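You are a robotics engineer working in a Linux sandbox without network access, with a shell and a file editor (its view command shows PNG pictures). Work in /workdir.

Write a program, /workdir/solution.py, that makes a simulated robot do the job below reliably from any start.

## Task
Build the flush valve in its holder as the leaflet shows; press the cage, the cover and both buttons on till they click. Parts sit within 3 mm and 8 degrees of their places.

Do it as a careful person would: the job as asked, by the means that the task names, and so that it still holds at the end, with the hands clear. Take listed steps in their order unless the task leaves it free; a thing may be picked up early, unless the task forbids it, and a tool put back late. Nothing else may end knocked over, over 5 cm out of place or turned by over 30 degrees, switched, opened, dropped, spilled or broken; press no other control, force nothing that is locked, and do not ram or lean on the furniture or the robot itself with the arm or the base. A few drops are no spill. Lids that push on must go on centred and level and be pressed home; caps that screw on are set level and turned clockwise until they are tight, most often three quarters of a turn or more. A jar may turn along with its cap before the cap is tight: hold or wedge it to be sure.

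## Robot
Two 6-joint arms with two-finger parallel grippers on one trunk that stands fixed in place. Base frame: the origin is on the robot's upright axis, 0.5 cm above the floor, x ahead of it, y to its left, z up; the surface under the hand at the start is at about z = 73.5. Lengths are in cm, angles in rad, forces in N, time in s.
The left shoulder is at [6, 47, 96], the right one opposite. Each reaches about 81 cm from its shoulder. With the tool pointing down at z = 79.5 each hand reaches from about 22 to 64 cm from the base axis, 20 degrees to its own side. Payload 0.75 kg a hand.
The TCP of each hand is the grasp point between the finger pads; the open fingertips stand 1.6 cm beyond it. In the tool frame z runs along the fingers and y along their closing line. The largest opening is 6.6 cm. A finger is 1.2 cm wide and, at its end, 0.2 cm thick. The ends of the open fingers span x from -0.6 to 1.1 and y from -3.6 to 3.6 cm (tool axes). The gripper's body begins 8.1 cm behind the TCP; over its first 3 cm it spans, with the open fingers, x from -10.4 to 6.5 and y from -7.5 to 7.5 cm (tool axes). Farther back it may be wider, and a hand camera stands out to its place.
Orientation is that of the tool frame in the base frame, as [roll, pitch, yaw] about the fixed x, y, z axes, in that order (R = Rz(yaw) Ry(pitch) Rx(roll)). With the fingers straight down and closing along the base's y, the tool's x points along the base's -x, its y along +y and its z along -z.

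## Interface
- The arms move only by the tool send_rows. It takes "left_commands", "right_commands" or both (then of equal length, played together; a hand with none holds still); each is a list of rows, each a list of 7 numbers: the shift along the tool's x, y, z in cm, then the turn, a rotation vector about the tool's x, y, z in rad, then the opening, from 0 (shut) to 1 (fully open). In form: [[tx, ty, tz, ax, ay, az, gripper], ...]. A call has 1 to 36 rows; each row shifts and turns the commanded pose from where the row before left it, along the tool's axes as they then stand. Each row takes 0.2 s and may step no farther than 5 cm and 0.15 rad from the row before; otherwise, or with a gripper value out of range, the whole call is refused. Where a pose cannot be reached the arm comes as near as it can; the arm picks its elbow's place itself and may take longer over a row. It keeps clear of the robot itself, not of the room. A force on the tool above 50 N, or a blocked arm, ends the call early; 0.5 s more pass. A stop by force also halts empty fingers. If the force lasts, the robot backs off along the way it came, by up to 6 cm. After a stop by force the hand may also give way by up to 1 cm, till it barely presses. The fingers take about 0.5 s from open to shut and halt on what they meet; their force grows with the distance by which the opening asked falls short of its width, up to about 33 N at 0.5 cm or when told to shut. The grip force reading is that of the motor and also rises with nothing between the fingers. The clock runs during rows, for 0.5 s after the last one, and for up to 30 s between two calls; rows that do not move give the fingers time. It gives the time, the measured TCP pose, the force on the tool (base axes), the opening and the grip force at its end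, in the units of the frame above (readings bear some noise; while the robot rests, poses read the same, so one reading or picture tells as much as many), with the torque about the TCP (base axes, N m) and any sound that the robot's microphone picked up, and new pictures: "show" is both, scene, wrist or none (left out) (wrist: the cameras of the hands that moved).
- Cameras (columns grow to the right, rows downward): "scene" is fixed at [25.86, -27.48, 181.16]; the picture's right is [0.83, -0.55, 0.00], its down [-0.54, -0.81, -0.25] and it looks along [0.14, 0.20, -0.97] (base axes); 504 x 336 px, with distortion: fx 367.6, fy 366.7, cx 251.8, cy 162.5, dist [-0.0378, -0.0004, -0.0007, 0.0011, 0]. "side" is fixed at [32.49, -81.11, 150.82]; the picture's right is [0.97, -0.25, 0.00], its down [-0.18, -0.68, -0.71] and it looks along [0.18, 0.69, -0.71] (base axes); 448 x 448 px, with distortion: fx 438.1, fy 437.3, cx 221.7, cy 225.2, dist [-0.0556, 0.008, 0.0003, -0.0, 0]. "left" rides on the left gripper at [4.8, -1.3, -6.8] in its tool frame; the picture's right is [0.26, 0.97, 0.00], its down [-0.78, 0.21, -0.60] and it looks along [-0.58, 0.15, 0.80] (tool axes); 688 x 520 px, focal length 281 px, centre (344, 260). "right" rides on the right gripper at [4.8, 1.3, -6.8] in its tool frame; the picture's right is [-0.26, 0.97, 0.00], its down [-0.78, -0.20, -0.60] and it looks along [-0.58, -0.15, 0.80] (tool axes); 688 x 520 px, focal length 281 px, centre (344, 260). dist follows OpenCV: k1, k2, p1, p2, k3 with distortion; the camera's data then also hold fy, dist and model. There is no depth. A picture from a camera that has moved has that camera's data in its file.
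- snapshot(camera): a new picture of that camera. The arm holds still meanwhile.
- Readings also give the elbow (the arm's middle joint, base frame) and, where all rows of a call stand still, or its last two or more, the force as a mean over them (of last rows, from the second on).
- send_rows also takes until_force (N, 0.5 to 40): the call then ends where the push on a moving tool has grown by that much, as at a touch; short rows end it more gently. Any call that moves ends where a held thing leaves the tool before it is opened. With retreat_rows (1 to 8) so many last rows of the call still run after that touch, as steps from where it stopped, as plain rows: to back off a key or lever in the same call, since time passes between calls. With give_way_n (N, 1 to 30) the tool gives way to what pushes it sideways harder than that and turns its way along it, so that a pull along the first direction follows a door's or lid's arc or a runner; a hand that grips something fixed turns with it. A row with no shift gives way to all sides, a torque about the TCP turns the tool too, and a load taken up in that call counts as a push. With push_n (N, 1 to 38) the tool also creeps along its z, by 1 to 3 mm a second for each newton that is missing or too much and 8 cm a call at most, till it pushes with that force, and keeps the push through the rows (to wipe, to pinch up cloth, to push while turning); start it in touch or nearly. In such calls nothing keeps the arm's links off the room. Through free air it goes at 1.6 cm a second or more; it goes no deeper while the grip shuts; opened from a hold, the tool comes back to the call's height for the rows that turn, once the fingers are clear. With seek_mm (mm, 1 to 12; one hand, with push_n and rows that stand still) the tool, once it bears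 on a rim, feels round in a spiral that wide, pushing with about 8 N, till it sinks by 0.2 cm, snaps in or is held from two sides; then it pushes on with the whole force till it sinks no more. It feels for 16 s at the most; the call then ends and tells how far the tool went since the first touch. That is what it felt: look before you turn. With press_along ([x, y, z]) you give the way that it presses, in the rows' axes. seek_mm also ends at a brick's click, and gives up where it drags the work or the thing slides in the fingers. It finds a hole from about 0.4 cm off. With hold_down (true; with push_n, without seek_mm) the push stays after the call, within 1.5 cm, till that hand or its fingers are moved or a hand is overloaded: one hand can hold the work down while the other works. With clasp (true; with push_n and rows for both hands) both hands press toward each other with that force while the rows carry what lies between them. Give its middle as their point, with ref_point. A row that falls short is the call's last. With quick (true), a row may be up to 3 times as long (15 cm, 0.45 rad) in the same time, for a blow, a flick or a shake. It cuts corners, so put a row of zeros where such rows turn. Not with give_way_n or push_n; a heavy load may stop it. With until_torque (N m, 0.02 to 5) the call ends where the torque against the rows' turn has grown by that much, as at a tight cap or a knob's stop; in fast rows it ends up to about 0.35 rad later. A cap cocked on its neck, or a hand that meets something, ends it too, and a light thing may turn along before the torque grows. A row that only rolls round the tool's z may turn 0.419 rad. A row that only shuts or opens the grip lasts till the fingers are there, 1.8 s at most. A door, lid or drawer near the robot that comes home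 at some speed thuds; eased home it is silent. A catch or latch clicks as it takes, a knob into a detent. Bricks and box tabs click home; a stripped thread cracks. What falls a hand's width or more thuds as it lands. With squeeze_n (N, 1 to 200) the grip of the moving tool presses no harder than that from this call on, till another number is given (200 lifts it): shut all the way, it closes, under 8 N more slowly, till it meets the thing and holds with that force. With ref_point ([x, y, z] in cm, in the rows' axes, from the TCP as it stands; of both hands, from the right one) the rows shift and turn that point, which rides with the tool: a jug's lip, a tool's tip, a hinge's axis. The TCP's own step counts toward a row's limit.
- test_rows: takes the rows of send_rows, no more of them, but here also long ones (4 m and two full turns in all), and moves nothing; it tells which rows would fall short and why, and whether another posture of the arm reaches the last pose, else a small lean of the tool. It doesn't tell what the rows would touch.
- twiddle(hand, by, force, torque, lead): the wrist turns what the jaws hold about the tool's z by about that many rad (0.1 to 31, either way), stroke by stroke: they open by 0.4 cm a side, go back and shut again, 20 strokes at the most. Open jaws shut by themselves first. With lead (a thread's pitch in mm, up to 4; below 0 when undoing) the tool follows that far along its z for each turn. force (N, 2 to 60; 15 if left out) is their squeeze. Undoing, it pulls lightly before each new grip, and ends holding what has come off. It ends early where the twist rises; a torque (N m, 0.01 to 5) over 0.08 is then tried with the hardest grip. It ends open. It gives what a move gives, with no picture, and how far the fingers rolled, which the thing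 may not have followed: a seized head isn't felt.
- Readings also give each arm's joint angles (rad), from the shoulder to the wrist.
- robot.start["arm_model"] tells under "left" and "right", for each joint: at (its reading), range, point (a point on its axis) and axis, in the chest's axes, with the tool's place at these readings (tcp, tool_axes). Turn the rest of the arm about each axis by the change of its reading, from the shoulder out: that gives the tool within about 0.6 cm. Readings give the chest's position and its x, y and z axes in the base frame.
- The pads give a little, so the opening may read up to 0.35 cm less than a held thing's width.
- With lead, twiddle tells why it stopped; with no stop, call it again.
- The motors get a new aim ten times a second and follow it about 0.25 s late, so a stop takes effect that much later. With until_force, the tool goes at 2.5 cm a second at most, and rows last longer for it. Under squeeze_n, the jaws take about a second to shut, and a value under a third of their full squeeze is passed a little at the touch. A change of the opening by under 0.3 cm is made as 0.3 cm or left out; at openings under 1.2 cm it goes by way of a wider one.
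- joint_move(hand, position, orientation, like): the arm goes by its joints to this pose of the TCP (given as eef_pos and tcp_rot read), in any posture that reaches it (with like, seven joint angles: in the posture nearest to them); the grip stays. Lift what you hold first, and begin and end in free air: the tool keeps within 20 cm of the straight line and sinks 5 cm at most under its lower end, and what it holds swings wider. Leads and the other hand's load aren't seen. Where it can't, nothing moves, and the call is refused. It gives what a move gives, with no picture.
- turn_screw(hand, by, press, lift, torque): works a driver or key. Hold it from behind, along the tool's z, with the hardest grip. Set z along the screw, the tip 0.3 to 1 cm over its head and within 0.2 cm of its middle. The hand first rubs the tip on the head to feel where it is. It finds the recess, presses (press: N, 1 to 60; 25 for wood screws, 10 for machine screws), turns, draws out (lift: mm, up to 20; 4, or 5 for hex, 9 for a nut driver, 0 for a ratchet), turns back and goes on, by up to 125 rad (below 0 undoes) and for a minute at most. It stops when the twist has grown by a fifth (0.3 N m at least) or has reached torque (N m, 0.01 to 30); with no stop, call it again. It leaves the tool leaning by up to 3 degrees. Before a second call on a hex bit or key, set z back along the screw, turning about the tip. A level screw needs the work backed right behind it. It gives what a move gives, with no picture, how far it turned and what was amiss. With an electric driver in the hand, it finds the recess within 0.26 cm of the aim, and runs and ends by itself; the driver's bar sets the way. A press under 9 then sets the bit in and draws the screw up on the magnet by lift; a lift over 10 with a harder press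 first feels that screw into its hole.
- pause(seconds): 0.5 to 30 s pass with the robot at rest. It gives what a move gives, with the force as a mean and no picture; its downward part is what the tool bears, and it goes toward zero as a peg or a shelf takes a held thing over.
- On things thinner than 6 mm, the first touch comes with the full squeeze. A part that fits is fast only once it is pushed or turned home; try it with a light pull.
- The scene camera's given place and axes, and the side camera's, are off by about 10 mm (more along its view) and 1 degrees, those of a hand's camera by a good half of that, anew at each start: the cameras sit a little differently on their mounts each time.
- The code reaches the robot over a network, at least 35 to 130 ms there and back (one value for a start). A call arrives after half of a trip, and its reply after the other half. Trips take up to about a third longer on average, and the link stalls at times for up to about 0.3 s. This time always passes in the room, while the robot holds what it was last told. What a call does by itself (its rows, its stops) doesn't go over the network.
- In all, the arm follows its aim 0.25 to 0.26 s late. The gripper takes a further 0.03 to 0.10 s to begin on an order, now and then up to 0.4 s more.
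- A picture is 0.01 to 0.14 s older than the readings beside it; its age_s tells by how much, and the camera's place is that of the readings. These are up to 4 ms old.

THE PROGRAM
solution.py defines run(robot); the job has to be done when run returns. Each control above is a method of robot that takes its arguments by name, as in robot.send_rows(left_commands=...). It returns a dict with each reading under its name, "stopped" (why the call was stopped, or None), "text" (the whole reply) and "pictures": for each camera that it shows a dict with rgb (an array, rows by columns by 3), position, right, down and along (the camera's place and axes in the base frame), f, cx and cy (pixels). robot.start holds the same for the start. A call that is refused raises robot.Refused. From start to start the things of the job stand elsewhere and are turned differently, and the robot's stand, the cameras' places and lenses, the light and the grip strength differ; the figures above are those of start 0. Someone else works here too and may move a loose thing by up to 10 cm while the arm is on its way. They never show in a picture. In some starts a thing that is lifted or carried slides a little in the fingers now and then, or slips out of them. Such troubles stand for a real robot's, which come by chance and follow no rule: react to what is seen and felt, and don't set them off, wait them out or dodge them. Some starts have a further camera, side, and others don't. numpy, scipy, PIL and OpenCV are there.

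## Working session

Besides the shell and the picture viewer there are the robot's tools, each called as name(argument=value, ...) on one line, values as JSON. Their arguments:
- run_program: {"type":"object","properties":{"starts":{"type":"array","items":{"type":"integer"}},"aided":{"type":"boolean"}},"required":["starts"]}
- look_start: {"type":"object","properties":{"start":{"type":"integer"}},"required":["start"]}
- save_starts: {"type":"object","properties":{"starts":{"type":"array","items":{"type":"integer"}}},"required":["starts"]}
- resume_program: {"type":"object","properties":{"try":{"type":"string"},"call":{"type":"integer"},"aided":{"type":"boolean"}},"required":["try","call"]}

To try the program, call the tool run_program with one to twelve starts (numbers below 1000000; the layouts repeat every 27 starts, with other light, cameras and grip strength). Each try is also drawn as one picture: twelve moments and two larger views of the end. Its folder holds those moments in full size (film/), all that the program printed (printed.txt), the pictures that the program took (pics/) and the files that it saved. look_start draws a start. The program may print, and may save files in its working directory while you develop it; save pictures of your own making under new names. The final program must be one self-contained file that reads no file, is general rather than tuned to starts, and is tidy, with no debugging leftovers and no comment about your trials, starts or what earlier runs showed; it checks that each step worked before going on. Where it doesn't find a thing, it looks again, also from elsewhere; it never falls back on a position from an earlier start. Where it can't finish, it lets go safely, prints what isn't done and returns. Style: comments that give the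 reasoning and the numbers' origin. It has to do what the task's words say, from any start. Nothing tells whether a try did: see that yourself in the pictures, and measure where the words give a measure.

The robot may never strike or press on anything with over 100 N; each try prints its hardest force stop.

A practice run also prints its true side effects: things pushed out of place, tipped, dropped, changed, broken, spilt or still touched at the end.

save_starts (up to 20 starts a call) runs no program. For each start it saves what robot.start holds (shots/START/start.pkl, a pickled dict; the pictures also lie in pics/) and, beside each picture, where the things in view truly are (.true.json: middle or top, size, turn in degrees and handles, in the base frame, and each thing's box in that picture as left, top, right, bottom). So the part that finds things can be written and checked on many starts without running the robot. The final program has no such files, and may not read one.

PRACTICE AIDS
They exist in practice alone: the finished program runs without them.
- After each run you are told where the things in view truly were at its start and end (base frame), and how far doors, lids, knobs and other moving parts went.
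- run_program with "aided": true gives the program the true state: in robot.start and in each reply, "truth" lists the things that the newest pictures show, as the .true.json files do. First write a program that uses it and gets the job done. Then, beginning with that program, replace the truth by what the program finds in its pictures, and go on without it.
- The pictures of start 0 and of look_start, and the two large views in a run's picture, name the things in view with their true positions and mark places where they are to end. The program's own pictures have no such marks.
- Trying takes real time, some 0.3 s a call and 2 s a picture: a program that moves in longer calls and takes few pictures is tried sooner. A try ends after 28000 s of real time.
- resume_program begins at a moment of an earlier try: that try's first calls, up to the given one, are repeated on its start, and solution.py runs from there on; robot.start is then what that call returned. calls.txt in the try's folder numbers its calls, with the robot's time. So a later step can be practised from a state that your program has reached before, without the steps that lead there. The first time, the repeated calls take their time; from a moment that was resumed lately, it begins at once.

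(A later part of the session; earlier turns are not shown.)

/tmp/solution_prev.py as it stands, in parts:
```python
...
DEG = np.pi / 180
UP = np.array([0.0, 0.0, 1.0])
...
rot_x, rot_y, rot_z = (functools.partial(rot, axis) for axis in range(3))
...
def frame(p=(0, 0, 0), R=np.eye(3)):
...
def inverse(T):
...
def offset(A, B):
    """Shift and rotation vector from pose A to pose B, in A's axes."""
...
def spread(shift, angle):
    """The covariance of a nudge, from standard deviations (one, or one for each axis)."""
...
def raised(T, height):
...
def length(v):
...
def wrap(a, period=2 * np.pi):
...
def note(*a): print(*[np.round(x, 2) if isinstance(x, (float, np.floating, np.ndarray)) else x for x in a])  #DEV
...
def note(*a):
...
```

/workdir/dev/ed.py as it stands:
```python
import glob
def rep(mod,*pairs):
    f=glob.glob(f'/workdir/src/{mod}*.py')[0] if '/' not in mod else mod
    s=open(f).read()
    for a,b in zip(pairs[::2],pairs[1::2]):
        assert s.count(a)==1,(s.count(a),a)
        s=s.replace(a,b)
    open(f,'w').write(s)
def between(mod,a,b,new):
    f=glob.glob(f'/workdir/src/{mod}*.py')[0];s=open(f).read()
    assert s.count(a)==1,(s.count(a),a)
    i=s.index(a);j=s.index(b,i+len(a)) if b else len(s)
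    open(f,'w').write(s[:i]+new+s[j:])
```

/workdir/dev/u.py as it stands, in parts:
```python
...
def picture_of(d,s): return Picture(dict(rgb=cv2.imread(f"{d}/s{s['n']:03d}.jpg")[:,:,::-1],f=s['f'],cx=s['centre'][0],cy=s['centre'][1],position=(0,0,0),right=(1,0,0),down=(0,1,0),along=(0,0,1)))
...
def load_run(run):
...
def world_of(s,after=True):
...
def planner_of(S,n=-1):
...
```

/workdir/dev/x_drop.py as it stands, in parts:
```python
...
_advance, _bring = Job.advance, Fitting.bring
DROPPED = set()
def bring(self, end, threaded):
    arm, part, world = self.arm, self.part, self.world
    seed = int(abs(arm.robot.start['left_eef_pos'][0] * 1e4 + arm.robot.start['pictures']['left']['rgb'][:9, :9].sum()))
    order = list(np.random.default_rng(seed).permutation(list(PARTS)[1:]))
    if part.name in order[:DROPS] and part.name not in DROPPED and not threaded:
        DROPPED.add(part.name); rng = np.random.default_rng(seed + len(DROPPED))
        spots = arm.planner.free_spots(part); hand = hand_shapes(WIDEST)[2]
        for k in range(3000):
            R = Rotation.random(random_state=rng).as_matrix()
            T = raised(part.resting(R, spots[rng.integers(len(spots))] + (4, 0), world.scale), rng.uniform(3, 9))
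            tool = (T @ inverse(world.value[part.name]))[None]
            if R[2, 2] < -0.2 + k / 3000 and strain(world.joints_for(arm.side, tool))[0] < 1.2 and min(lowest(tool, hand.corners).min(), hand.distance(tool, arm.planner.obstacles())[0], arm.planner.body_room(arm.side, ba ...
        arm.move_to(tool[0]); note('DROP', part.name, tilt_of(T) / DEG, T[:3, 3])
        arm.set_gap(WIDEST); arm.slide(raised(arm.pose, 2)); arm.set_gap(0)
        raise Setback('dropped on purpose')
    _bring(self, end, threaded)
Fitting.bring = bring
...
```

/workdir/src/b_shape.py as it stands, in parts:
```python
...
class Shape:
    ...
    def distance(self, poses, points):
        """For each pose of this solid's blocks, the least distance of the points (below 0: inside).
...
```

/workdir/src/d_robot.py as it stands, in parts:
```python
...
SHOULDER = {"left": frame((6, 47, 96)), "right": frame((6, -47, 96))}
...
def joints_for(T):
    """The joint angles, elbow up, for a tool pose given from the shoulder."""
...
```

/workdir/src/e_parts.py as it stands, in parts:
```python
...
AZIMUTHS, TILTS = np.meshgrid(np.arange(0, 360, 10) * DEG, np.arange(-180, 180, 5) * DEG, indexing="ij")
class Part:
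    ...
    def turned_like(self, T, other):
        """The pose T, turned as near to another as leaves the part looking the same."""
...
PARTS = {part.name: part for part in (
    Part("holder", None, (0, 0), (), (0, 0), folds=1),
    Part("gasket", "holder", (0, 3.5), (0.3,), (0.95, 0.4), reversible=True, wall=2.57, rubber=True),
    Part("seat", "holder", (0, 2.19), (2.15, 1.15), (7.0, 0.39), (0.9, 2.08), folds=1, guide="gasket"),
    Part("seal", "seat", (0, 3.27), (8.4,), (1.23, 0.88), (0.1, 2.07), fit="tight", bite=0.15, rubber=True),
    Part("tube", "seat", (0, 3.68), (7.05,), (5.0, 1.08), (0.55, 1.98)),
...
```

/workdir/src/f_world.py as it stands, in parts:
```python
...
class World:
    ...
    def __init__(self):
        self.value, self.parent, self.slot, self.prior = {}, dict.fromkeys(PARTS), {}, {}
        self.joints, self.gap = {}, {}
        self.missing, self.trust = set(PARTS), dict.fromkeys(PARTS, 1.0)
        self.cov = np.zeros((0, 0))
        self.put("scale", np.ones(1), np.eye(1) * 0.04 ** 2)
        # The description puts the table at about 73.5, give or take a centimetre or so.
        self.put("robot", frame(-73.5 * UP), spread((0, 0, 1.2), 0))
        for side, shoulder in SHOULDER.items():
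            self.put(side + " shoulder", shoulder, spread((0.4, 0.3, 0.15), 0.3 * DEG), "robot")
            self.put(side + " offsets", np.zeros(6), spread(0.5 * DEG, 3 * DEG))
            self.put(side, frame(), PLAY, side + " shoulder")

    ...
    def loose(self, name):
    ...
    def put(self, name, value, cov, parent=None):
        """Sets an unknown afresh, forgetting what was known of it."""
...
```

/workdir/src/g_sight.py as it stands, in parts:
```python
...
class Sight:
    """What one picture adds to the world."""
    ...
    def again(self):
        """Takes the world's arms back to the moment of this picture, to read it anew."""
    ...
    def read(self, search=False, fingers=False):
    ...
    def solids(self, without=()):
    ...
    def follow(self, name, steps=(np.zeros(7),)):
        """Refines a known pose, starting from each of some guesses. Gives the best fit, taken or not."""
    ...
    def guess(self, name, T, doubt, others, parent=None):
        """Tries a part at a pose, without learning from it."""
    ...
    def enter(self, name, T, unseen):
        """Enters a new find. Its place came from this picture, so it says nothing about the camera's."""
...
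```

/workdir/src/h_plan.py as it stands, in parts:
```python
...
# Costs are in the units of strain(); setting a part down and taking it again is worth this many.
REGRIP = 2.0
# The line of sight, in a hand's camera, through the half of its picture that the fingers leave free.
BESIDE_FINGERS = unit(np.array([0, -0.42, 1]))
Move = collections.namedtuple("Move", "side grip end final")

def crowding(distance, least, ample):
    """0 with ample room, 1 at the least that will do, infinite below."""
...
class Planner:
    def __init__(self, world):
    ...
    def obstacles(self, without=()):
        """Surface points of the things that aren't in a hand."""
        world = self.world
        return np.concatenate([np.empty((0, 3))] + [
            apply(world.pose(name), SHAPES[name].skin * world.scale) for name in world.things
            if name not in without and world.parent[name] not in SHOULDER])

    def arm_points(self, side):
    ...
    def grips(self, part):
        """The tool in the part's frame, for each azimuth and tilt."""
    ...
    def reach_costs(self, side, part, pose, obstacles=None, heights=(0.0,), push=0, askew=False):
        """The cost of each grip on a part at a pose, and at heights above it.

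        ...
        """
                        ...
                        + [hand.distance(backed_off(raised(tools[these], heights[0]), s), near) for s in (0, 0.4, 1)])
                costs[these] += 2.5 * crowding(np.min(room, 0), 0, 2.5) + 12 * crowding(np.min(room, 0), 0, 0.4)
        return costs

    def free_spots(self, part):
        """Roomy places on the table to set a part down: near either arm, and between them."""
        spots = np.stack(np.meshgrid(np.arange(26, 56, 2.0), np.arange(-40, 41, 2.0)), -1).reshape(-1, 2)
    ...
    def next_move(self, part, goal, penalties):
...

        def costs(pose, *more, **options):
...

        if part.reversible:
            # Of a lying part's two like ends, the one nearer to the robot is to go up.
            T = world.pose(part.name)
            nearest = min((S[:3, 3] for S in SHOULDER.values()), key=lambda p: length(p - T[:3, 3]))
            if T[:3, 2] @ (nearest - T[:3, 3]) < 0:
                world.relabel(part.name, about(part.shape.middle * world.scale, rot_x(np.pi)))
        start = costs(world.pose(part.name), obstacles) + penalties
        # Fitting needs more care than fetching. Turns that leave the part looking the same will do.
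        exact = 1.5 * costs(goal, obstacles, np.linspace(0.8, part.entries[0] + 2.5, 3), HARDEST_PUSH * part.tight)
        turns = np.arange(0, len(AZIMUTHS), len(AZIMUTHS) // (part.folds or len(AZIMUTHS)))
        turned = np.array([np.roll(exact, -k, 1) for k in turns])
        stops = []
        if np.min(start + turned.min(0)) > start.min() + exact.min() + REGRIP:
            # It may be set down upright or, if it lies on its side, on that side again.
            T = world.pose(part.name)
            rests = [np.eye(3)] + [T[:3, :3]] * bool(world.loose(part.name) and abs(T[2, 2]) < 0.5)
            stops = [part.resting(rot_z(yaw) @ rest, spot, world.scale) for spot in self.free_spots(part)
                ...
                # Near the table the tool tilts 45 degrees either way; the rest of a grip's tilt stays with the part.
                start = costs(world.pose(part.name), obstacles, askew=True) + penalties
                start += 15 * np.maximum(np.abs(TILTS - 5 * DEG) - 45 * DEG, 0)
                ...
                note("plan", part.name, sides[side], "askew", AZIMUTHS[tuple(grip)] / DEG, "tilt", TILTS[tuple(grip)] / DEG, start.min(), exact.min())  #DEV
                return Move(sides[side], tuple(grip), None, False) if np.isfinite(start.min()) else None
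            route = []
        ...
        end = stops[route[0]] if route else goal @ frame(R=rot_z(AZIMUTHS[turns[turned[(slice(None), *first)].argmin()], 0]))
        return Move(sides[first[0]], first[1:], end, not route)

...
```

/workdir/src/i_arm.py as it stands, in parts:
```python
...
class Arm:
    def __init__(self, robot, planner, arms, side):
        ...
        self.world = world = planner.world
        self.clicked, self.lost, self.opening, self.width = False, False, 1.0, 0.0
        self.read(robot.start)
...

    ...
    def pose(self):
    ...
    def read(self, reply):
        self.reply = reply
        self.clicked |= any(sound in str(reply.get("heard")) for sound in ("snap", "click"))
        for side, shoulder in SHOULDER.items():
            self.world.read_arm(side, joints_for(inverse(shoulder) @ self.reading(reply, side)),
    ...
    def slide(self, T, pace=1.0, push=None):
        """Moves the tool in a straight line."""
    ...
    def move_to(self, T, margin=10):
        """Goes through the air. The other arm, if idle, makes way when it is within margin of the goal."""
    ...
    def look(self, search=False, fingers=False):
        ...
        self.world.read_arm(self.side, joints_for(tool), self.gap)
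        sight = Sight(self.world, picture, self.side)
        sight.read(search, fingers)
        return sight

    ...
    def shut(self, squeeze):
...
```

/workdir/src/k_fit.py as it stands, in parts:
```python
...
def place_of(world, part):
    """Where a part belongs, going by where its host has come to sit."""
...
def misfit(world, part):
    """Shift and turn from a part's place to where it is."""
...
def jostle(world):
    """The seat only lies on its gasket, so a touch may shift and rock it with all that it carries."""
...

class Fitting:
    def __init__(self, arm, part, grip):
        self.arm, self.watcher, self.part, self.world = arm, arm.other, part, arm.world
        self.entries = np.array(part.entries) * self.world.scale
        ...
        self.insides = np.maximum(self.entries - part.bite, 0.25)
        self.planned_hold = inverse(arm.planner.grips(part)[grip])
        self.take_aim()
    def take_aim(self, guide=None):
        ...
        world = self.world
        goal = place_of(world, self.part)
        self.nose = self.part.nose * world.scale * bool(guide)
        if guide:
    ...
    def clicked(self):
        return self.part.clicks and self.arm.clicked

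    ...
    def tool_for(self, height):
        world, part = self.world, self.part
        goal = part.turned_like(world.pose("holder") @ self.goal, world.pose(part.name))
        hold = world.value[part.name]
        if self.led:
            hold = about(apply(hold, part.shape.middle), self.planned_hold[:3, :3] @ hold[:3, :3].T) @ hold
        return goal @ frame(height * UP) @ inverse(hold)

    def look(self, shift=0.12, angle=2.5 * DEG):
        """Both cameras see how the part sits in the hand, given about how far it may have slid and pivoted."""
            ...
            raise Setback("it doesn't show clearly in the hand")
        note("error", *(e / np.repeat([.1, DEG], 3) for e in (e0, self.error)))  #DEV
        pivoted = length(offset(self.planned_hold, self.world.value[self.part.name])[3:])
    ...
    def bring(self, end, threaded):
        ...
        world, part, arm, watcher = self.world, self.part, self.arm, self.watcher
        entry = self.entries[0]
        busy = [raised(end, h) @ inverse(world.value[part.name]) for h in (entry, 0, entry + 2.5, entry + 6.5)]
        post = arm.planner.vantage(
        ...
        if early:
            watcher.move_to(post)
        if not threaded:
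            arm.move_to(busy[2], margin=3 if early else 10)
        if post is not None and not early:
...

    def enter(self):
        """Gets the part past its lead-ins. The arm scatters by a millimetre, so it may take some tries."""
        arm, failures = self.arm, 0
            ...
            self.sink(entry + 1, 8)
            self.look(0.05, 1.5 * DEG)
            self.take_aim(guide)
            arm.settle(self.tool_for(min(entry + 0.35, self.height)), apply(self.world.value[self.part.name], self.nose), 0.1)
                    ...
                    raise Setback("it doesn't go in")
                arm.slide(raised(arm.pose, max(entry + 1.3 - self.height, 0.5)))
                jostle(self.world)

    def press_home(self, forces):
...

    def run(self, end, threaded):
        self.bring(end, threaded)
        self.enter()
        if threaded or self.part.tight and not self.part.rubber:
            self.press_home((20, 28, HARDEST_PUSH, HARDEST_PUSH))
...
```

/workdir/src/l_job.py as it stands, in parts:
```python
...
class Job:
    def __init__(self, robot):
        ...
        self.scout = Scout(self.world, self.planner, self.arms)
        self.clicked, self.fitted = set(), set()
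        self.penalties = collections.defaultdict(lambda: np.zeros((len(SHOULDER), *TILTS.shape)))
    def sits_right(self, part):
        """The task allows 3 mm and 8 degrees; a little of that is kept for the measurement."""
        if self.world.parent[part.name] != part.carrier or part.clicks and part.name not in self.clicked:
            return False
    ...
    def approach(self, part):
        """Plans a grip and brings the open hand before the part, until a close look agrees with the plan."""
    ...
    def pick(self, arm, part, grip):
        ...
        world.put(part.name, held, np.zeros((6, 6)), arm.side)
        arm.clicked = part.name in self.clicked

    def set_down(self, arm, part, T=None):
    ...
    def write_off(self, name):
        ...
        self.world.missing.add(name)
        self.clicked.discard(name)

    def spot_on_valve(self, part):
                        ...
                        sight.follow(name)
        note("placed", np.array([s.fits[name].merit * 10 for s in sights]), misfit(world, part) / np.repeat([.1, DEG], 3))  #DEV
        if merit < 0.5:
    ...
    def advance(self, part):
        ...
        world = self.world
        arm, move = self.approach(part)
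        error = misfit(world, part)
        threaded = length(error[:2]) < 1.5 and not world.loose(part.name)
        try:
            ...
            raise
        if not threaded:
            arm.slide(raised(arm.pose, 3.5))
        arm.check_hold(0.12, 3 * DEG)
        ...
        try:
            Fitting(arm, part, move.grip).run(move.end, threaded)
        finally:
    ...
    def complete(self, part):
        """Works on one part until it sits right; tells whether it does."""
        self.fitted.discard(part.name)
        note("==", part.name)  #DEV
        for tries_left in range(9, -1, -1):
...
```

```bash
cd /workdir && cat > /tmp/t.py <<'E'
from u import *
from k_fit import place_of
import sys
np.set_printoptions(precision=1,linewidth=250)
for run in sys.argv[1:]:
    d,S,C=load_run(run)
    L=open(d+'/log.txt').read().split('\n')
    c=int([l for l in L if '== seal' in l][0].split()[0])
    n=[s['n'] for s in S if s['call']<=c][-1]
    pl=planner_of(S,n);w=pl.world;part=PARTS['seal'];goal=place_of(w,part);goal=part.turned_like(goal,frame())
    ob=pl.obstacles(('seal',));j=int(np.argmin(abs(TILTS[0]-80*DEG)))
    print(run,goal[:3,3])
    for side in SHOULDER:
        c=pl.reach_costs(side,part,goal,ob,np.linspace(.8,part.entries[0]+2.5,3),36)[:,j]
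        c0=pl.reach_costs(side,part,goal,None,np.linspace(.8,part.entries[0]+2.5,3),36)[:,j]
        q=w.joints_for(side,goal@pl.grips(part)[:,j])/DEG
        print(' ',side[0],' '.join(f'{AZIMUTHS[k,0]/DEG:.0f}:{c0[k]:.1f}/{c[k]:.1f}({q[k,1]:.0f},{q[k,3]:.0f})' for k in range(36) if np.isfinite(c0[k])))
E
dev/py /tmp/t.py 021_start108 021_start110 021_start111 021_start113 020_start86 020_start88 020_start94
```

```text
021_start108 [48.3 -8.3  5.7]
  l 320:2.3/3.8(61,154)
  r 0:0.8/2.3(54,-114) 10:1.2/2.8(52,-129) 50:1.9/inf(48,160) 60:1.3/inf(49,143) 70:0.8/inf(51,126) 80:0.5/inf(54,110) 90:0.3/inf(57,97) 100:1.1/inf(62,87) 350:0.5/2.1(58,-102)
021_start110 [48.6 -4.5  5.3]
  l 280:1.3/inf(60,-121) 290:1.4/inf(58,-139) 320:2.0/inf(56,160) 330:1.3/inf(58,141) 340:1.4/2.9(61,123)
  r 0:0.6/2.2(58,-104) 10:0.9/2.6(54,-119) 20:1.4/inf(52,-135) 30:2.0/inf(50,-153) 60:1.9/inf(50,152) 70:1.3/inf(52,135) 80:0.8/inf(55,119) 90:0.5/inf(59,105)
021_start111 [53.2  7.5  5.3]
  l 0:0.7/2.3(58,111) 280:0.7/2.2(58,-109) 290:1.0/2.6(54,-124) 300:1.5/3.1(52,-142) 340:1.6/3.2(52,144) 350:1.1/2.6(54,126)
  r 
021_start113 [47.6 10.2  5.5]
  l 0:0.8/2.4(50,108) 10:0.5/2.1(53,96) 20:0.4/2.0(58,85) 250:0.9/2.6(62,-85) 260:0.4/2.0(57,-94) 270:0.6/2.2(52,-105) 280:0.9/2.4(49,-118) 290:1.3/2.9(47,-133) 300:1.9/3.4(45,-150) 340:1.6/3.2(46,140) 350:1.1/2.7(47,123)
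  r 40:1.8/inf(60,-147) 70:1.8/inf(60,143)
020_start86 [48.1  9.6  5.5]
  l 0:0.7/2.3(50,108) 10:0.5/2.1(53,95) 20:0.4/2.0(58,85) 250:0.8/2.5(62,-85) 260:0.4/2.0(56,-94) 270:0.6/2.2(52,-105) 280:0.9/2.5(49,-118) 290:1.3/2.9(47,-134) 300:1.9/3.5(45,-150) 340:1.6/3.2(45,139) 350:1.1/2.7(47,123)
  r 40:1.9/inf(60,-149) 70:1.8/inf(60,142)
020_start88 [49.   2.6  5.5]
  l 0:0.6/2.2(60,103) 270:0.4/2.0(59,-105) 280:0.7/2.2(55,-119) 290:1.1/2.7(53,-135) 300:1.7/3.3(51,-153) 330:1.8/3.4(51,150) 340:1.1/2.9(53,132) 350:0.7/2.2(56,116)
  r 10:0.8/2.3(60,-107) 20:0.7/5.4(57,-122) 30:1.2/inf(54,-140) 40:1.9/inf(53,-159) 70:1.4/inf(55,142) 80:0.8/inf(57,125) 90:1.2/inf(61,110)
020_start94 [47.6  5.4  5.3]
  l 0:0.7/2.3(57,106) 10:0.9/2.5(61,94) 260:0.9/2.5(61,-94) 270:0.7/2.2(57,-105) 280:1.0/2.6(53,-119) 290:1.4/3.0(51,-136) 300:2.0/3.6(49,-153) 330:2.0/3.6(49,153) 340:1.4/3.0(51,136) 350:1.0/2.6(53,120)
  r 30:1.4/inf(59,-137) 40:2.0/inf(57,-157) 60:2.2/inf(57,161) 70:1.4/inf(58,141) 80:1.6/inf(61,123)
```

```bash
cd /workdir && cat > /tmp/e.py <<'E'
from ed import *
rep('h_',
'Move = collections.namedtuple("Move", "side grip end final")',
'Move = collections.namedtuple("Move", "side grip end final threaded")',
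'''        start = costs(world.pose(part.name), obstacles) + penalties
        # Fitting needs''','''        T = world.pose(part.name)
        start = costs(T, obstacles) + penalties
        # A part that is on its way in is pushed on as it sits; it is neither turned nor set down.
        threaded = not world.loose(part.name) and length(offset(goal, T)[:2]) < OVER_PLACE
        goal = part.turned_like(goal, T) if threaded else goal
        # Fitting needs''',
'len(AZIMUTHS) // (part.folds or len(AZIMUTHS)))','len(AZIMUTHS) // (1 if threaded else part.folds or len(AZIMUTHS)))',
'''        if np.min(start + turned.min(0)) > start.min() + exact.min() + REGRIP:
            # It may be set down upright or, if it lies on its side, on that side again.
            T = world.pose(part.name)
''','''        if not threaded and np.min(start + turned.min(0)) > start.min() + exact.min() + REGRIP:
            # It may be set down upright or, if it lies on its side, on that side again.
''',
'start = costs(world.pose(part.name), obstacles, askew=True) + penalties','start = costs(T, obstacles, askew=True) + penalties',
'return Move(sides[side], tuple(grip), None, False) if np.isfinite(start.min()) else None',
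'return None if threaded or np.isinf(start.min()) else Move(sides[side], tuple(grip), None, False, False)',
'first[1:], end, not route)','first[1:], end, not route, threaded)',
'REGRIP = 2.0\n','REGRIP = 2.0\n# A part this near to its place\'s axis is on its way in, or lies on its lead-in.\nOVER_PLACE = 1.5\n')
rep('k_',
'''    def __init__(self, arm, part, grip):
        self.arm, self.watcher, self.part, self.world = arm, arm.other, part, arm.world''',
'''    def __init__(self, arm, part, move):
        self.arm, self.watcher, self.part, self.move, self.world = arm, arm.other, part, move, arm.world''',
'grips(part)[grip])','grips(part)[move.grip])',
'        goal = place_of(world, self.part)\n','        goal = self.part.turned_like(place_of(world, self.part), self.move.end)\n',
'''        goal = part.turned_like(world.pose("holder") @ self.goal, world.pose(part.name))
        hold =''','        hold =',
'return goal @ frame(height * UP) @ inverse(hold)','return world.pose("holder") @ self.goal @ frame(height * UP) @ inverse(hold)',
'def bring(self, end, threaded):','def bring(self):',
'        entry = self.entries[0]\n        busy','        entry, end = self.entries[0], self.move.end\n        busy',
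'        if not threaded:\n            arm.move_to(busy[2]','        if not self.move.threaded:\n            arm.move_to(busy[2]',
'''    def run(self, end, threaded):
        self.bring(end, threaded)
        self.enter()
        if threaded or''','''    def run(self):
        self.bring()
        self.enter()
        if self.move.threaded or''')
rep('l_','''        world = self.world
        arm, move = self.approach(part)
        error = misfit(world, part)
        threaded = length(error[:2]) < 1.5 and not world.loose(part.name)
''','''        arm, move = self.approach(part)
''','        if not threaded:\n','        if not move.threaded:\n',
'Fitting(arm, part, move.grip).run(move.end, threaded)','Fitting(arm, part, move).run()',
'length(error[:2]) < 1.5','length(error[:2]) < OVER_PLACE')
rep('dev/x_drop.py','def bring(self, end, threaded):','def bring(self):','and not threaded','and not self.move.threaded','_bring(self, end, threaded)','_bring(self)')
E
dev/py /tmp/e.py; grep -n "== big" runs/021_start109/log.txt; W=130 dev/lg 021_start109 800 1100 '#[0-9]+ |settle|aim|sink|travel' | tail -62
```

```text
498:543 == big button
814 error [0.4 0.4 -0.4 0.2 0. -0.1] [0.2 0.2 -0.3 -0.4 0.9 0.2]
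818 placed [8. 6.4] [-0.2 -0.1 -0.7 -0.9 -0.5 -0. ]
818 plan big button left tilt 30 stops 0 costs 2.72 1.80
826 gap 3.22 expected 3.27 33.30
827 in hand change [-0.3 -0.3 0.6 -1.1 1.7 -2.2] 3.22
830 error [0. 1.5 -0.3 -1.5 0.9 -1.9] [0. 1.3 -0.1 -1.7 0.9 -2.4]
841 error [0.4 -1.4 -0.8 0.2 -0.4 -0.3] [0.2 -1.9 -0.3 0. 0.9 -0.1]
854 error [0.5 -0.1 -0.5 0.4 -0. -0.3] [0.2 -0.4 -0.1 -0.2 0.8 -0.8]
869 error [0.3 -0.2 -0.5 0.5 0. -0.6] [0.1 -0.5 -0.1 -0.2 0.8 -0.9]
884 error [-0.3 -1. -0.3 0.4 0.2 -0.6] [-0.7 -1.2 -0.1 -0.1 0.3 -1.2]
888 placed [7.7 7.5] [-0.3 0.2 -0.4 -0.4 -0.9 0.1]
888 plan big button left tilt 30 stops 0 costs 2.06 1.78
895 gap 3.22 expected 3.27 33.10
899 error [0.4 -0.1 -0.3 -1.6 -1.5 -0.7] [0.1 -0.3 -0.1 -1.3 -1.6 -0.6]
908 in hand change [0.5 -0.1 0. -0.7 -1.6 0. ] 3.22
909 error [0.2 -0.8 -0. -0.5 0.2 -0.2] [0.2 -1.1 0. -0.7 -1.6 0.1]
922 in hand change [0.5 -0.1 0.1 -1.3 -1.7 -0.3] 3.22
923 error [-0.2 0.4 -0.8 -0.5 -0.1 0.2] [-0.1 0.5 -0.2 -1.4 -1.9 0.1]
938 in hand change [0.6 -0.1 0.1 -0.9 -1.8 -0.1] 3.22
939 error [0.1 0.1 -0.4 -0.4 0.2 -0.1] [0.1 -0.2 0. -1. -1.7 -0.1]
952 in hand change [0.9 -0. 0. -1. -2.1 0.1] 3.22
953 error [-0.1 -0.7 -0.4 -0.1 0.5 -0.1] [0.2 -0.9 0. -0.8 -1.6 -0. ]
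957 placed [7.6 6.6] [0.3 0.2 -0.6 -1.2 -1.9 0.3]
957 plan big button left tilt 25 stops 0 costs 2.73 2.15
964 gap 3.22 expected 3.27 33.40
968 error [0.6 1. -0.4 -1.7 -2. -0.2] [0.2 0.4 -0.2 -1.6 -1.6 -0.4]
977 in hand change [0.4 -0.1 -0. -0.6 -1.4 -0.2] 3.22
978 error [0.8 -0.4 -0.5 -0.2 -0.1 -0. ] [0.9 -0.7 -0.3 -0.5 -1.4 -0.2]
991 in hand change [0.5 -0.1 0. -1.2 -1.6 -0. ] 3.22
992 error [-0. -0.6 -0.7 0. -0.1 0.1] [0.2 -0.7 -0.5 -0.8 -1.5 0.2]
1006 in hand change [0.7 0.1 0. -0.6 -2. 0.1] 3.22
1007 error [-0.3 -0.2 -0.8 -0.3 -0.1 0.2] [-0.2 -0.5 -0.3 -0.6 -2. 0.3]
1021 in hand change [0.4 -0.1 -0.1 -0.8 -1.7 -0.7] 3.22
1022 error [0.8 -0.7 -0.3 -0.2 -0.1 0.2] [1. -1.1 -0.3 -0.8 -1.6 -0.6]
1026 placed [7.9 6.5] [0.3 0.2 -0.6 -0.3 -2. -0. ]
1026 plan big button left tilt 75 stops 0 costs 2.63 1.73
1032 gap 3.22 expected 3.27 33.70
1033 in hand change [1.4 0.1 -1.9 -0.3 -6.9 -0.5] 3.22
1035 in hand change [0.2 -0.1 0.7 0. -4. -0.3] 3.22
1036 error [1.8 0.7 -2.8 -0.1 -9.1 -0.3] [ 2. 0.4 -2.4 -0.3 -11.9 0.3]
1046 in hand change [0.6 -0.1 2.4 0.2 -0.9 0. ] 3.22
1047 error [-0.6 -0.1 -2.9 -0.3 -0.1 -0.1] [-0.8 -0.4 -0.3 0. -0.3 -0.1]
1059 in hand change [0.4 -0. 0.3 0.1 -1.7 -0.4] 3.22
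1060 error [0.7 0.8 -0.1 0.2 -0.1 -0.3] [0.6 0.3 -0.1 0.3 -0.9 -0.5]
1074 in hand change [0.1 -0.1 0.3 -0.6 -1.8 -0.1] 3.22
1075 error [-0.9 0.1 -0.8 -0.3 -0.3 -0.2] [-1. -0.1 -0.3 -0.8 -1. -0.1]
1089 in hand change [0.2 -0. 0.5 -0.1 -2.6 0.1] 3.22
1090 error [-0.8 -0.1 -0.5 -0. -0. -0.3] [-0.7 -0.2 -0.1 -0.2 -0.6 0. ]
1094 placed [7.4 7.5] [-0. 0.1 -0.3 -0.3 -2. 0.9]
1096 sim 1615.30 real 4553.85 pictures 319
```

```bash
cd /workdir && grep -n '!!' runs/021_start109/log.txt | cut -c1-150; W=130 dev/lg 021_start109 543 680 '#[0-9]+ |settle|aim|sink|travel|in hand' | head -40; python3 - <<'E'
import pickle
S,C=pickle.load(open('/workdir/runs/021_start109/log.pkl','rb'))
print(S[-1]['truth']['big button'], S[-1]['truth']['top cover'])
print([(s['n'],s['call']) for s in S if 560<s['call']<620])
E
```

```text
319:354 !! {'heard': 'thud'}
364:406 !! {'heard': 'snap'}
462:506 !! {'heard': 'snap'}
613:673 !! {'heard': 'snap'}
543 placed [8.7 8.3] [0.1 1.2 0.1 -0.2 0.3 0. ]
543 == big button
543 plan big button right tilt 35 stops 0 costs 0.30 1.88
550 gap 3.22 expected 3.27 32.70
554 DROP big button 88.49 [38.6 -11.7 10.8]
557 SETBACK big button dropped on purpose
562 confirm big button 0.16 0.73 small button 109.05 1.02
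562 confirm big button 0.16 0.70 small button 109.05 1.05
565 plan big button left tilt 40 stops 0 costs 1.74 1.70
567 confirm big button 0.06 0.74 small button 180.00 0.97
567 moved True [0. -0. 0. 0. -0. 0.]
570 plan big button right tilt 45 stops 0 costs 2.76 2.65
572 confirm big button 0.46 0.59 big button 180.00 1.01
572 moved False [0. 0. 1.4 3.1 -0. -0. ]
572 plan big button right askew 90.00 tilt 140.00 28.01 1.63
578 gap 2.23 expected 2.26 32.60
588 plan big button right tilt 85 stops 0 costs 0.00 2.70
595 gap 2.23 expected 2.26 33.20
602 error [0.5 -0.9 31.9 0.3 0.2 0.2] [0.4 -0.8 31.9 0.4 0. 0.2]
607 error [0.9 -0.2 13.9 -0.1 -0.3 -0.5] [1. -0.2 14.3 0.2 -0.4 -0.5]
617 error [-0.5 0.2 3. 0.5 -0.4 0.2] [-0.4 0.4 2.8 -0.2 -1. 0. ]
622 error [-0.4 -0.5 0.7 -0.2 0.7 -0.3] [-0.4 -0.4 1.1 1.4 0.5 -0.6]
632 error [-0.4 -0.1 0.7 -0.1 0.2 -0.4] [0. -0.3 1.1 0.7 1.3 -2.3]
644 error [0.2 -2. 0.8 0.2 0.8 -0.5] [0.1 -1.4 1. 0.4 0.6 -0.8]
658 error [0.8 -1.5 0.8 0.3 0.8 -0.9] [0.4 -0.7 1. 1.4 0.4 -0.3]
672 error [0.5 -1.1 1.1 0.1 0.7 -0.6] [0.3 -0.8 1.1 0.7 -0.2 -0.4]
673 !! {'heard': 'snap'}
676 placed [7.4 8.6] [0.3 0.3 -0.7 -1.4 -1.3 -1.5]
676 plan big button left tilt 75 stops 0 costs 3.57 1.75
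{'name': 'big button', 'centre': [47.7, 0.7, 89.0], 'size': [2.3, 3.3, 1.4], 'yaw': 93.0, 'tilt': 0, 'foot_top_z': [88.4, 89.7]} {'name': 'top cover', 'centre': [47.8, -2.3, 87.9], 'size': [9.3, 5.3, 2.2], 'yaw': -88.0, 'tilt': 0, 'foot_top_z': [86.8, 89.0]}
[(199, 562), (200, 565), (201, 567), (202, 570), (203, 572), (204, 574), (205, 577), (206, 580), (207, 583), (208, 590), (209, 593), (210, 597), (211, 601), (212, 602), (213, 606), (214, 607), (215, 616), (216, 617)]
```

```bash
cd /workdir && grep -E '==|SETBACK|placed|plan|DROP|!!|confirm' runs/021_start112/log.txt | cut -c1-110 | head -64
```

```text
16 == gasket
16 plan gasket left tilt 25 stops 0 costs 0.06 1.48
51 placed [7.6 6.9] [1. 0.2 0.1 0.5 0.6 -0. ]
51 == seat
51 plan seat left tilt 40 stops 0 costs 0.04 0.00
61 DROP seat 95.66 [46. 16.4 12.3]
62 !! {'heard': 'thud'}
64 SETBACK seat dropped on purpose
77 plan seat left tilt 35 stops 0 costs 0.74 0.00
128 placed [5.1 6.5] [0.5 0.6 3.7 2.7 -5. -4.4]
128 plan seat left tilt 35 stops 0 costs 0.00 0.00
194 SETBACK seat it has turned too far in the fingers
195 SETBACK seat the left arm can't reach there
195 plan seat left tilt 35 stops 0 costs 0.00 0.00
261 SETBACK seat it has turned too far in the fingers
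265 placed [5.7 6.4] [0.7 0.4 3.5 0.5 -6.1 -0.8]
265 plan seat left tilt 35 stops 0 costs 0.00 0.00
336 placed [5.6 6.6] [0.7 0.2 3.7 -0. -6.3 -0.5]
336 plan seat left tilt 35 stops 0 costs 0.00 0.00
405 SETBACK seat it has turned too far in the fingers
409 placed [5.4 5.6] [0.4 0.1 3.5 0.1 -6.2 -1.1]
409 plan seat left tilt 35 stops 0 costs 0.00 0.00
474 SETBACK seat it has turned too far in the fingers
478 placed [5.4 5.9] [1.2 0.1 3.2 -0.1 -6.6 -4.2]
478 plan seat left tilt 35 stops 0 costs 0.00 0.00
543 placed [5.8 6.6] [-0.9 0.3 0.5 0.3 -0.3 0.6]
543 == seal
543 plan seal left tilt 45 stops 0 costs 1.72 4.73
594 placed [8.3 7.2] [-0.3 -0.1 0.2 -0.9 -0.2 -0. ]
594 == tube
594 plan tube left tilt 60 stops 0 costs 0.00 1.95
635 placed [7.9 8.5] [-0.2 0.6 0.3 0.3 0.1 -0. ]
635 == green float
635 plan green float left tilt 30 stops 0 costs 0.00 1.44
678 placed [7.7 8.6] [0.9 -0.2 0.1 -0.6 0.2 0. ]
678 == blue float
678 plan blue float right tilt 35 stops 0 costs 0.00 1.38
690 DROP blue float 103.54 [41.6 -28.7 11.2]
693 SETBACK blue float dropped on purpose
697 plan blue float right tilt 25 stops 0 costs 0.56 1.38
731 placed [8.4 8. ] [-0.7 -0.6 0.2 0.2 0.6 -0. ]
731 == cage
731 plan cage right tilt 80 stops 0 costs 0.44 1.44
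792 !! {'heard': 'snap'}
799 placed [6.6 8.5] [0.3 0.2 -0.1 0.6 0.7 0.2]
799 == pipe
799 plan pipe right tilt 20 stops 0 costs 0.00 0.31
838 placed [7.6 6.9] [0.3 0.3 -4.6 0.3 -0.4 0. ]
838 plan pipe right tilt 20 stops 0 costs 0.13 0.22
859 placed [8.1 6.9] [0.9 0.1 -5.9 0.2 -0.2 0. ]
859 plan pipe right tilt 20 stops 0 costs 0.17 0.21
878 placed [8.6 7. ] [1.7 1.1 -5.2 0.2 0. -0. ]
878 plan pipe right tilt 20 stops 0 costs 0.24 0.21
897 placed [8.5 7. ] [2.1 3. -6. 0.3 0.3 -0. ]
897 plan pipe right tilt 20 stops 0 costs 0.29 0.21
916 placed [9. 6.8] [3.2 3.3 -5.2 0.1 0.6 -0. ]
916 plan pipe right tilt 20 stops 0 costs 0.39 0.21
936 placed [8.7 7.6] [4.6 3. -5. 0.1 0.2 -0. ]
936 plan pipe right tilt 20 stops 0 costs 0.45 0.21
959 placed [8.3 7.5] [2.2 3.5 -4.2 0.4 0.4 -0. ]
959 plan pipe right tilt 20 stops 0 costs 0.28 0.20
981 placed [8.1 7.6] [1.2 3.8 -5.7 0.4 0.4 -0. ]
981 plan pipe right tilt 20 stops 0 costs 0.21 0.20
1001 placed [8.5 7.5] [4.6 2.3 -5.2 0.3 0.2 -0. ]
```

```bash
cd /workdir && cat dev/sv.py | head -20; python3 - <<'E'
import pickle
S,C=pickle.load(open('/workdir/runs/021_start112/log.pkl','rb'))
for s in S:
    if 60<s['call']<130 or s['call'] in(542,543): t=s['truth']['valve seat'];print(s['n'],s['call'],s['camera'][0],t['centre'],t['yaw'],t['tilt'],[round(x,2) for x in s['sup'].get('seat',())])
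E
```

```text
# show sights of a run: sv.py RUN n1 n2 ... [-w whole picture] [name to zoom on]
from u import *
a=sys.argv[1:];d=sorted(glob.glob(f'/workdir/runs/*{a[0]}*'))[-1]
S,C=pickle.load(open(d+'/log.pkl','rb'));ims=[]
names=[x for x in a[1:] if x[0].isalpha()];size=[int(x[2:]) for x in a if x.startswith('-s')] or [380]
for n in [int(x) for x in a[1:] if x.isdigit()]:
    s=S[n];rgb=cv2.imread(f'{d}/s{n:03d}.jpg')[:,:,::-1].copy()
    Ps=[] if '-n' in a else list(s['pix'].values());box=[v for k,v in s['pix'].items() if any(k.startswith(x) for x in names)]
    if box: im=overlay(rgb,Ps,size[0],25,box)
    else: im=overlay(rgb,Ps,500,0,[np.array([[0,0],[688,520]])])[61:439]
    ims.append(label(im,f"{n} {s['camera'][0]}"))
mont(ims,min(len(ims),1540//ims[0].shape[1]))
46 68 l [60.0, 21.3, 78.5] -22.0 69 [np.float64(0.27), np.float64(1.6), np.float64(275.86)]
47 71 r [60.0, 21.3, 78.5] -22.0 69 [np.float64(0.23), np.float64(2.04), np.float64(399.17)]
48 73 l [60.0, 21.3, 78.5] -22.0 69 []
49 75 r [60.0, 21.3, 78.5] -22.0 69 []
50 77 l [60.0, 21.3, 78.5] -22.0 69 [np.float64(0.21), np.float64(2.24), np.float64(485.54)]
51 79 l [60.0, 21.3, 78.5] -22.0 69 [np.float64(0.74), np.float64(2.57), np.float64(489.34)]
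52 82 l [60.0, 21.3, 78.5] -22.0 69 [np.float64(0.71), np.float64(1.45), np.float64(447.08)]
53 86 l [59.7, 22.2, 80.8] 4.0 64 [np.float64(0.33), np.float64(2.48), np.float64(400.68)]
54 89 l [48.3, -2.8, 88.2] -65.0 2 [np.float64(0.65), np.float64(0.85), np.float64(397.16)]
55 90 r [48.3, -2.8, 88.2] -65.0 2 [np.float64(0.64), np.float64(1.8), np.float64(304.19)]
56 94 l [48.1, -2.5, 85.8] -65.0 1 [np.float64(0.64), np.float64(0.65), np.float64(397.17)]
57 95 r [48.1, -2.5, 85.8] -65.0 1 [np.float64(0.67), np.float64(0.67), np.float64(310.78)]
58 101 l [48.0, -2.5, 83.9] -65.0 0 [np.float64(0.65), np.float64(0.54), np.float64(387.22)]
59 102 r [48.0, -2.5, 83.9] -65.0 0 [np.float64(0.62), np.float64(1.0), np.float64(291.36)]
60 103 l [48.0, -2.5, 83.9] -65.0 0 [np.float64(0.65), np.float64(0.41), np.float64(386.22)]
61 104 r [48.0, -2.5, 83.9] -65.0 0 [np.float64(0.63), np.float64(0.94), np.float64(291.38)]
62 111 l [48.2, -2.7, 83.7] -65.0 1 [np.float64(0.66), np.float64(0.31), np.float64(388.22)]
63 112 r [48.2, -2.7, 83.7] -65.0 1 [np.float64(0.61), np.float64(0.92), np.float64(290.65)]
64 117 l [48.1, -2.2, 83.4] -66.0 6 [np.float64(0.66), np.float64(2.8), np.float64(383.58)]
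65 118 r [48.1, -2.2, 83.4] -66.0 6 [np.float64(0.64), np.float64(1.64), np.float64(268.74)]
66 123 l [48.2, -2.6, 83.7] -65.0 1 [np.float64(0.66), np.float64(0.71), np.float64(387.0)]
67 124 r [48.2, -2.6, 83.7] -65.0 1 [np.float64(0.61), np.float64(1.26), np.float64(271.39)]
68 127 l [48.0, -2.2, 83.4] -65.0 6 [np.float64(0.52), np.float64(2.52), np.float64(492.32)]
69 128 r [48.0, -2.2, 83.4] -65.0 6 [np.float64(0.62), np.float64(4.01), np.float64(314.24)]
156 542 l [48.8, -2.2, 82.9] -46.0 0 [np.float64(0.58), np.float64(0.28), np.float64(482.6)]
157 543 r [48.8, -2.2, 82.9] -46.0 0 [np.float64(0.67), np.float64(1.88), np.float64(306.01)]
```

```bash
cd /workdir && python3 dev/sv.py 021_start112 68 69 156 157 holder -s380
```

```text
(no output)
```

View /tmp/a.png

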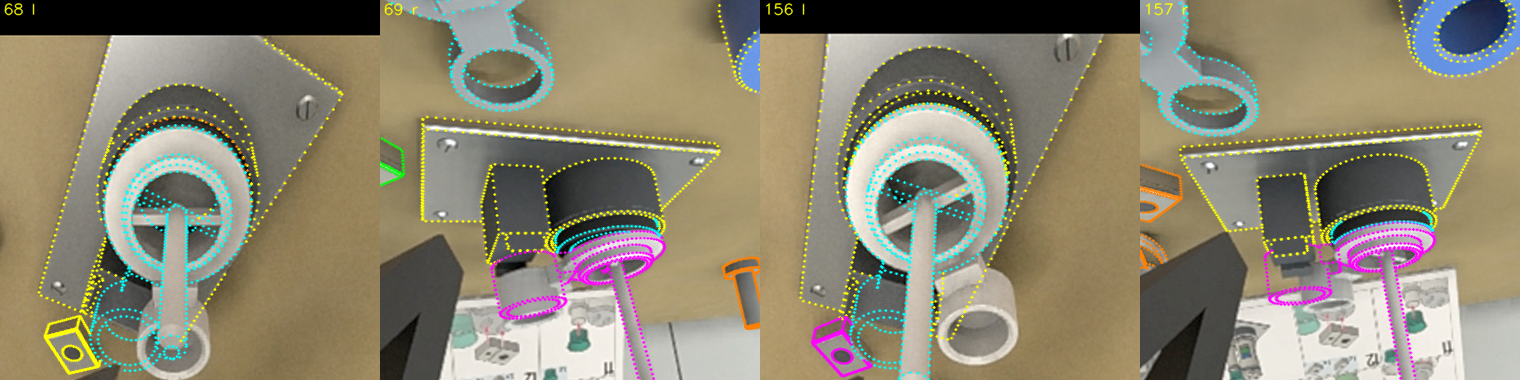

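```bash
cd /workdir && cat > /tmp/e.py <<'E'
from ed import *
rep('f_','''        self.cov = np.zeros((0, 0))
''','''        # A click that is heard is put down to the part in work.
        self.in_work, self.clicked = None, set()
        self.cov = np.zeros((0, 0))
''')
rep('i_','self.clicked, self.lost, self.opening, self.width = False, False, 1.0, 0.0','self.lost, self.opening, self.width = False, 1.0, 0.0',
'''        self.clicked |= any(sound in str(reply.get("heard")) for sound in ("snap", "click"))
''','''        if any(sound in str(reply.get("heard")) for sound in ("snap", "click")):
            self.world.clicked.add(self.world.in_work)
''')
rep('k_','return self.part.clicks and self.arm.clicked','return self.part.clicks and self.part.name in self.world.clicked')
rep('l_','self.clicked, self.fitted = set(), set()','self.fitted = set()',
'part.name not in self.clicked','part.name not in self.world.clicked',
'        arm.clicked = part.name in self.clicked\n','',
'self.clicked.discard(name)','self.world.clicked.discard(name)',
'''        try:
            Fitting(arm, part, move).run()
        finally:
            if arm.clicked:
                self.clicked.add(part.name)
''','        Fitting(arm, part, move).run()\n',
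'        self.fitted.discard(part.name)\n','        self.world.in_work = part.name\n        self.fitted.discard(part.name)\n')
rep('h_','''                costs[these] += 2.5 * crowding(np.min(room, 0), 0, 2.5) + 12 * crowding(np.min(room, 0), 0, 0.4)
''','''                costs[these] += 2.5 * crowding(np.min(room, 0), 0, 2.5) + 12 * crowding(np.min(room, 0), 0, 0.4)
                if push:
                    # Fingers that come to rest on a neighbour take the push off the part.
                    costs[these] += 1.5 * (shut.distance(raised(tools[these], -0.25), near) < 0)
''')
E
dev/py /tmp/e.py; cat > /tmp/t.py <<'E'
from u import *
d,S,C=load_run(sys.argv[1]);name=sys.argv[2]
for n in map(int,sys.argv[3:]):
    s=S[n];w=world_of(s);si=Sight(w,picture_of(d,s),s['camera'].split()[0]);o=si.solids({name});t=time.time()
    v,p=w.value[name],w.parent[name]
    A=np.arange(-180,180,12)/PARTS[name].folds if PARTS[name].folds==1 else np.arange(-48,45,12)
    f=[si.guess(name,v@frame(R=rot_z(a*DEG)),spread(.05,(DEG,DEG,5*DEG)),o,p) for a in A]
    m=np.array([x.merit for x in f]);k=m.argmax()
    print(n,'%.1fs'%(time.time()-t),'zero %.2f best %.2f at %d, median %.2f'%(m[A==0][0],m[k],A[k]+f[k].step[5]/DEG,np.median(m)), 'next far %.2f'%m[abs(wrap(A-A[k],360))>25].max())
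E
dev/py /tmp/t.py 021_start112 seat 54 55 68 69 156 157; python3 - <<'E'
import pickle
S,C=pickle.load(open('/workdir/runs/021_start113/log.pkl','rb'))
for p in ('seat','cage','cover'): print(p,[s['n'] for s in S if s['before']['parent'][p] in('left','right')])
E
```

```text
54 0.9s zero 0.64 best 0.72 at 24, median 0.55 next far 0.62
55 0.6s zero 0.63 best 0.73 at 24, median 0.64 next far 0.69
68 0.8s zero 0.52 best 0.68 at 24, median 0.50 next far 0.58
69 0.6s zero 0.62 best 0.73 at 95, median 0.63 next far 0.73
156 0.8s zero 0.57 best 0.74 at 44, median 0.55 next far 0.61
157 0.6s zero 0.69 best 0.78 at 44, median 0.66 next far 0.74
seat [45, 46, 47, 48, 49, 50, 51, 52, 53, 54, 55, 56, 57]
cage [127, 131, 132, 133, 134, 135, 136, 137, 138, 139, 140, 141, 142, 143, 144, 145]
cover [163, 164, 165, 166, 167, 168, 169, 170, 171, 172, 173, 174, 175, 176, 177]
```

```bash
cd /workdir && cat > /tmp/t.py <<'E'
from u import *
for run in sys.argv[1:]:
  d,S,C=load_run(run)
  for name in ('seat','cage','cover'):
    held=[s['n'] for s in S if s['before']['parent'][name] in SHOULDER]
    pairs=[n for n in held if n+1<len(S) and S[n+1]['call']==S[n]['call']+1 and S[n+1]['camera']!=S[n]['camera']]
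    if not pairs: continue
    out=[]
    for n in (pairs[0],pairs[-1],held[-1]+1):
      m=0
      for s in S[n:n+2]:
        w=world_of(s);si=Sight(w,picture_of(d,s),s['camera'].split()[0]);o=si.solids({name})
        v,p=w.value[name],w.parent[name]
        A=np.arange(0,360/PARTS[name].folds,15)
        m=m+np.array([si.guess(name,v@frame(R=rot_z(a*DEG)),spread(.05,(DEG,DEG,5*DEG)),o,p).merit for a in A])
      out.append('%.2f %+.2f@%d'%(m[0],m[1:].max()-m[0],A[1+m[1:].argmax()]))
    print(run[-3:],name,' | '.join(out))
E
dev/py /tmp/t.py 021_start113 021_start112 021_start111 021_start110 020_start81 020_start82 020_start90
```

```text
113 seat 1.42 -0.09@15 | 1.49 -0.09@15 | 1.56 -0.22@180
113 cage 1.39 -0.24@15 | 1.34 -0.31@15 | 1.45 -0.17@75
113 cover 1.34 -0.21@45 | 1.38 -0.26@30 | 1.28 -0.27@15
112 seat 1.28 +0.14@30 | 1.32 +0.14@45 | 1.26 +0.26@45
112 cage 1.42 -0.29@75 | 1.37 -0.20@75 | 1.57 -0.30@75
111 seat 0.59 +0.02@330 | 0.64 -0.01@315 | 0.74 -0.04@330
111 cage 1.35 -0.19@60 | 1.45 -0.30@45 | 1.46 -0.24@45
111 cover 0.70 -0.18@345 | 0.71 -0.14@345 | 0.68 -0.20@15
110 seat 1.35 -0.11@15 | 1.39 -0.23@15 | 1.51 -0.15@15
110 cage 1.44 -0.37@15 | 1.29 -0.39@75 | 1.47 -0.40@75
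110 cover 1.51 -0.38@180 | 1.55 -0.45@180 | 1.45 -0.50@15
t81 seat 1.31 -0.12@75 | 1.38 -0.14@90 | 1.42 -0.18@300
t81 cage 1.25 -0.24@75 | 1.30 -0.19@75 | 1.47 -0.14@75
t81 cover 1.21 -0.23@345 | 1.24 -0.12@60 | 1.41 -0.35@15
t82 seat 1.34 -0.07@15 | 1.36 -0.13@15 | 1.50 -0.10@180
t82 cage 1.35 -0.31@60 | 1.38 -0.31@30 | 1.48 -0.22@60
t82 cover 1.36 -0.28@15 | 1.41 -0.15@60 | 1.48 -0.35@15
t90 seat 1.43 -0.08@15 | 1.40 -0.11@15 | 1.45 -0.18@165
t90 cage 1.35 -0.34@15 | 1.44 -0.46@15 | 1.57 -0.38@15
t90 cover 1.39 -0.28@195 | 1.31 -0.26@90 | 1.49 -0.41@15
```

```bash
cd /workdir && cat > /tmp/e.py <<'E'
from ed import *
rep('k_','''class Fitting:
''','''def check_spin(world, part, sights):
    """A mostly round part matches fairly well however it is turned round its axis, so other turns are tried too."""
    name, parent, doubt = part.name, world.parent[part.name], spread(0.05, (DEG, DEG, 5 * DEG))
    if part.folds and not part.boxy:
        poses = world.value[name] @ frame(R=rot_z(np.arange(0, 360 / part.folds, 15) * DEG))
        merits = np.array([sum(s.guess(name, P, doubt, s.solids({name}), parent).merit for s in sights) for P in poses])
        # The right turn leads the wrong ones by 0.1 or more.
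        if merits.max() > merits[0] + 0.06:
            note("spun", name, 15 * merits.argmax(), merits[0], merits.max())  #DEV
            world.put(name, poses[merits.argmax()], doubt, parent)
            for sight in sights:
                sight.follow(name)


class Fitting:
''',
'def look(self, shift=0.12, angle=2.5 * DEG):','def look(self, shift=0.12, angle=2.5 * DEG, spin=False):',
'''        note("error",''','''        if spin:
            check_spin(self.world, self.part, (arm.sight, self.watcher.sight))
        note("error",''',
'''                watcher.move_to(post)
        self.look()
''','''                watcher.move_to(post)
        self.look(spin=True)
''',
'            self.look(0.05, 1.5 * DEG)\n','            self.look(0.05, 1.5 * DEG, spin=failures > 0)\n',
'''                arm.slide(raised(arm.pose, max(entry + 1.3 - self.height, 0.5)))
                jostle(self.world)
''','''                self.back_out(entry)
''',
'''    def enter(self):
''','''    def back_out(self, entry):
        self.arm.slide(raised(self.arm.pose, max(entry + 1.3 - self.height, 0.5)))
        jostle(self.world)

    def enter(self):
''',
'''        self.bring()
        self.enter()
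''','''        self.bring()
        if self.move.threaded and abs(self.error[5]) > 10 * DEG and not self.clicked:
            self.back_out(self.entries[0])
        self.enter()
''')
rep('i_','''        sight = Sight(self.world, picture, self.side)
        sight.read(search, fingers)
        return sight''','''        self.sight = Sight(self.world, picture, self.side)
        self.sight.read(search, fingers)
        return self.sight''',
'self.lost, self.opening, self.width = False, 1.0, 0.0','self.lost, self.opening, self.width, self.sight = False, 1.0, 0.0, None')
rep('l_','''        note("placed",''','''        check_spin(world, part, sights)
        note("placed",''')
E
dev/py /tmp/e.py; W=110 dev/lg 021_start111 48 70 'settle|sink'; cat > /tmp/t.py <<'E'
from u import *
d,S,C=load_run('021_start111')
for s in S:
    if 55<s['call']<70: w=world_of(s);print(s['n'],s['call'],s['camera'][0],w.pose('right')[:3,3],w.pose('left')[:3,3],list(s['sup'])[:5])
E
dev/py /tmp/t.py
```

```text
48 #41 l 5
49 #42 r 7
49 placed [7.2 0. ] [-0.3 -0.6 -0.7 0. 0.1 -0. ]
49 == seat
49 plan seat left tilt 45 stops 0 costs 0.00 0.00
51 #43 l 4
54 #44 l 4
56 gap 0.64 expected 0.76 33.40
58 #45 l 3 seat:0.59/0.3
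60 #46 l 3 seat:0.59/0.6
61 #47 r 6
61 error [4.3 3.3 49.9 0.7 -1.2 -0.2] [4.5 3.2 50. 0.6 -1.1 -1. ]
65 #48 l 4 seat:0.60/0.1
66 #49 r 6
66 error [0.6 0.4 30.4 0.1 0.1 -0.1] [-0.3 0.3 30.5 0.2 0.1 -0.2]
45 58 l [ 25.16 -24.1   30.25] [35.5   2.62 10.61] ['seat', 'big button', 'funnel']
46 60 l [ 25.17 -24.1   30.25] [52.97  6.99 14.7 ] ['seat', 'cage', 'green float']
47 61 r [ 25.21 -24.07  30.2 ] [52.97  6.99 14.71] ['pipe', 'cover', 'cage', 'funnel', 'seal']
48 65 l [ 25.15 -24.11  30.26] [52.68  7.33 12.77] ['seat', 'holder', 'cage', 'green float']
49 66 r [ 25.19 -24.09  30.22] [52.69  7.33 12.77] ['pipe', 'cover', 'cage', 'funnel', 'seal']
```

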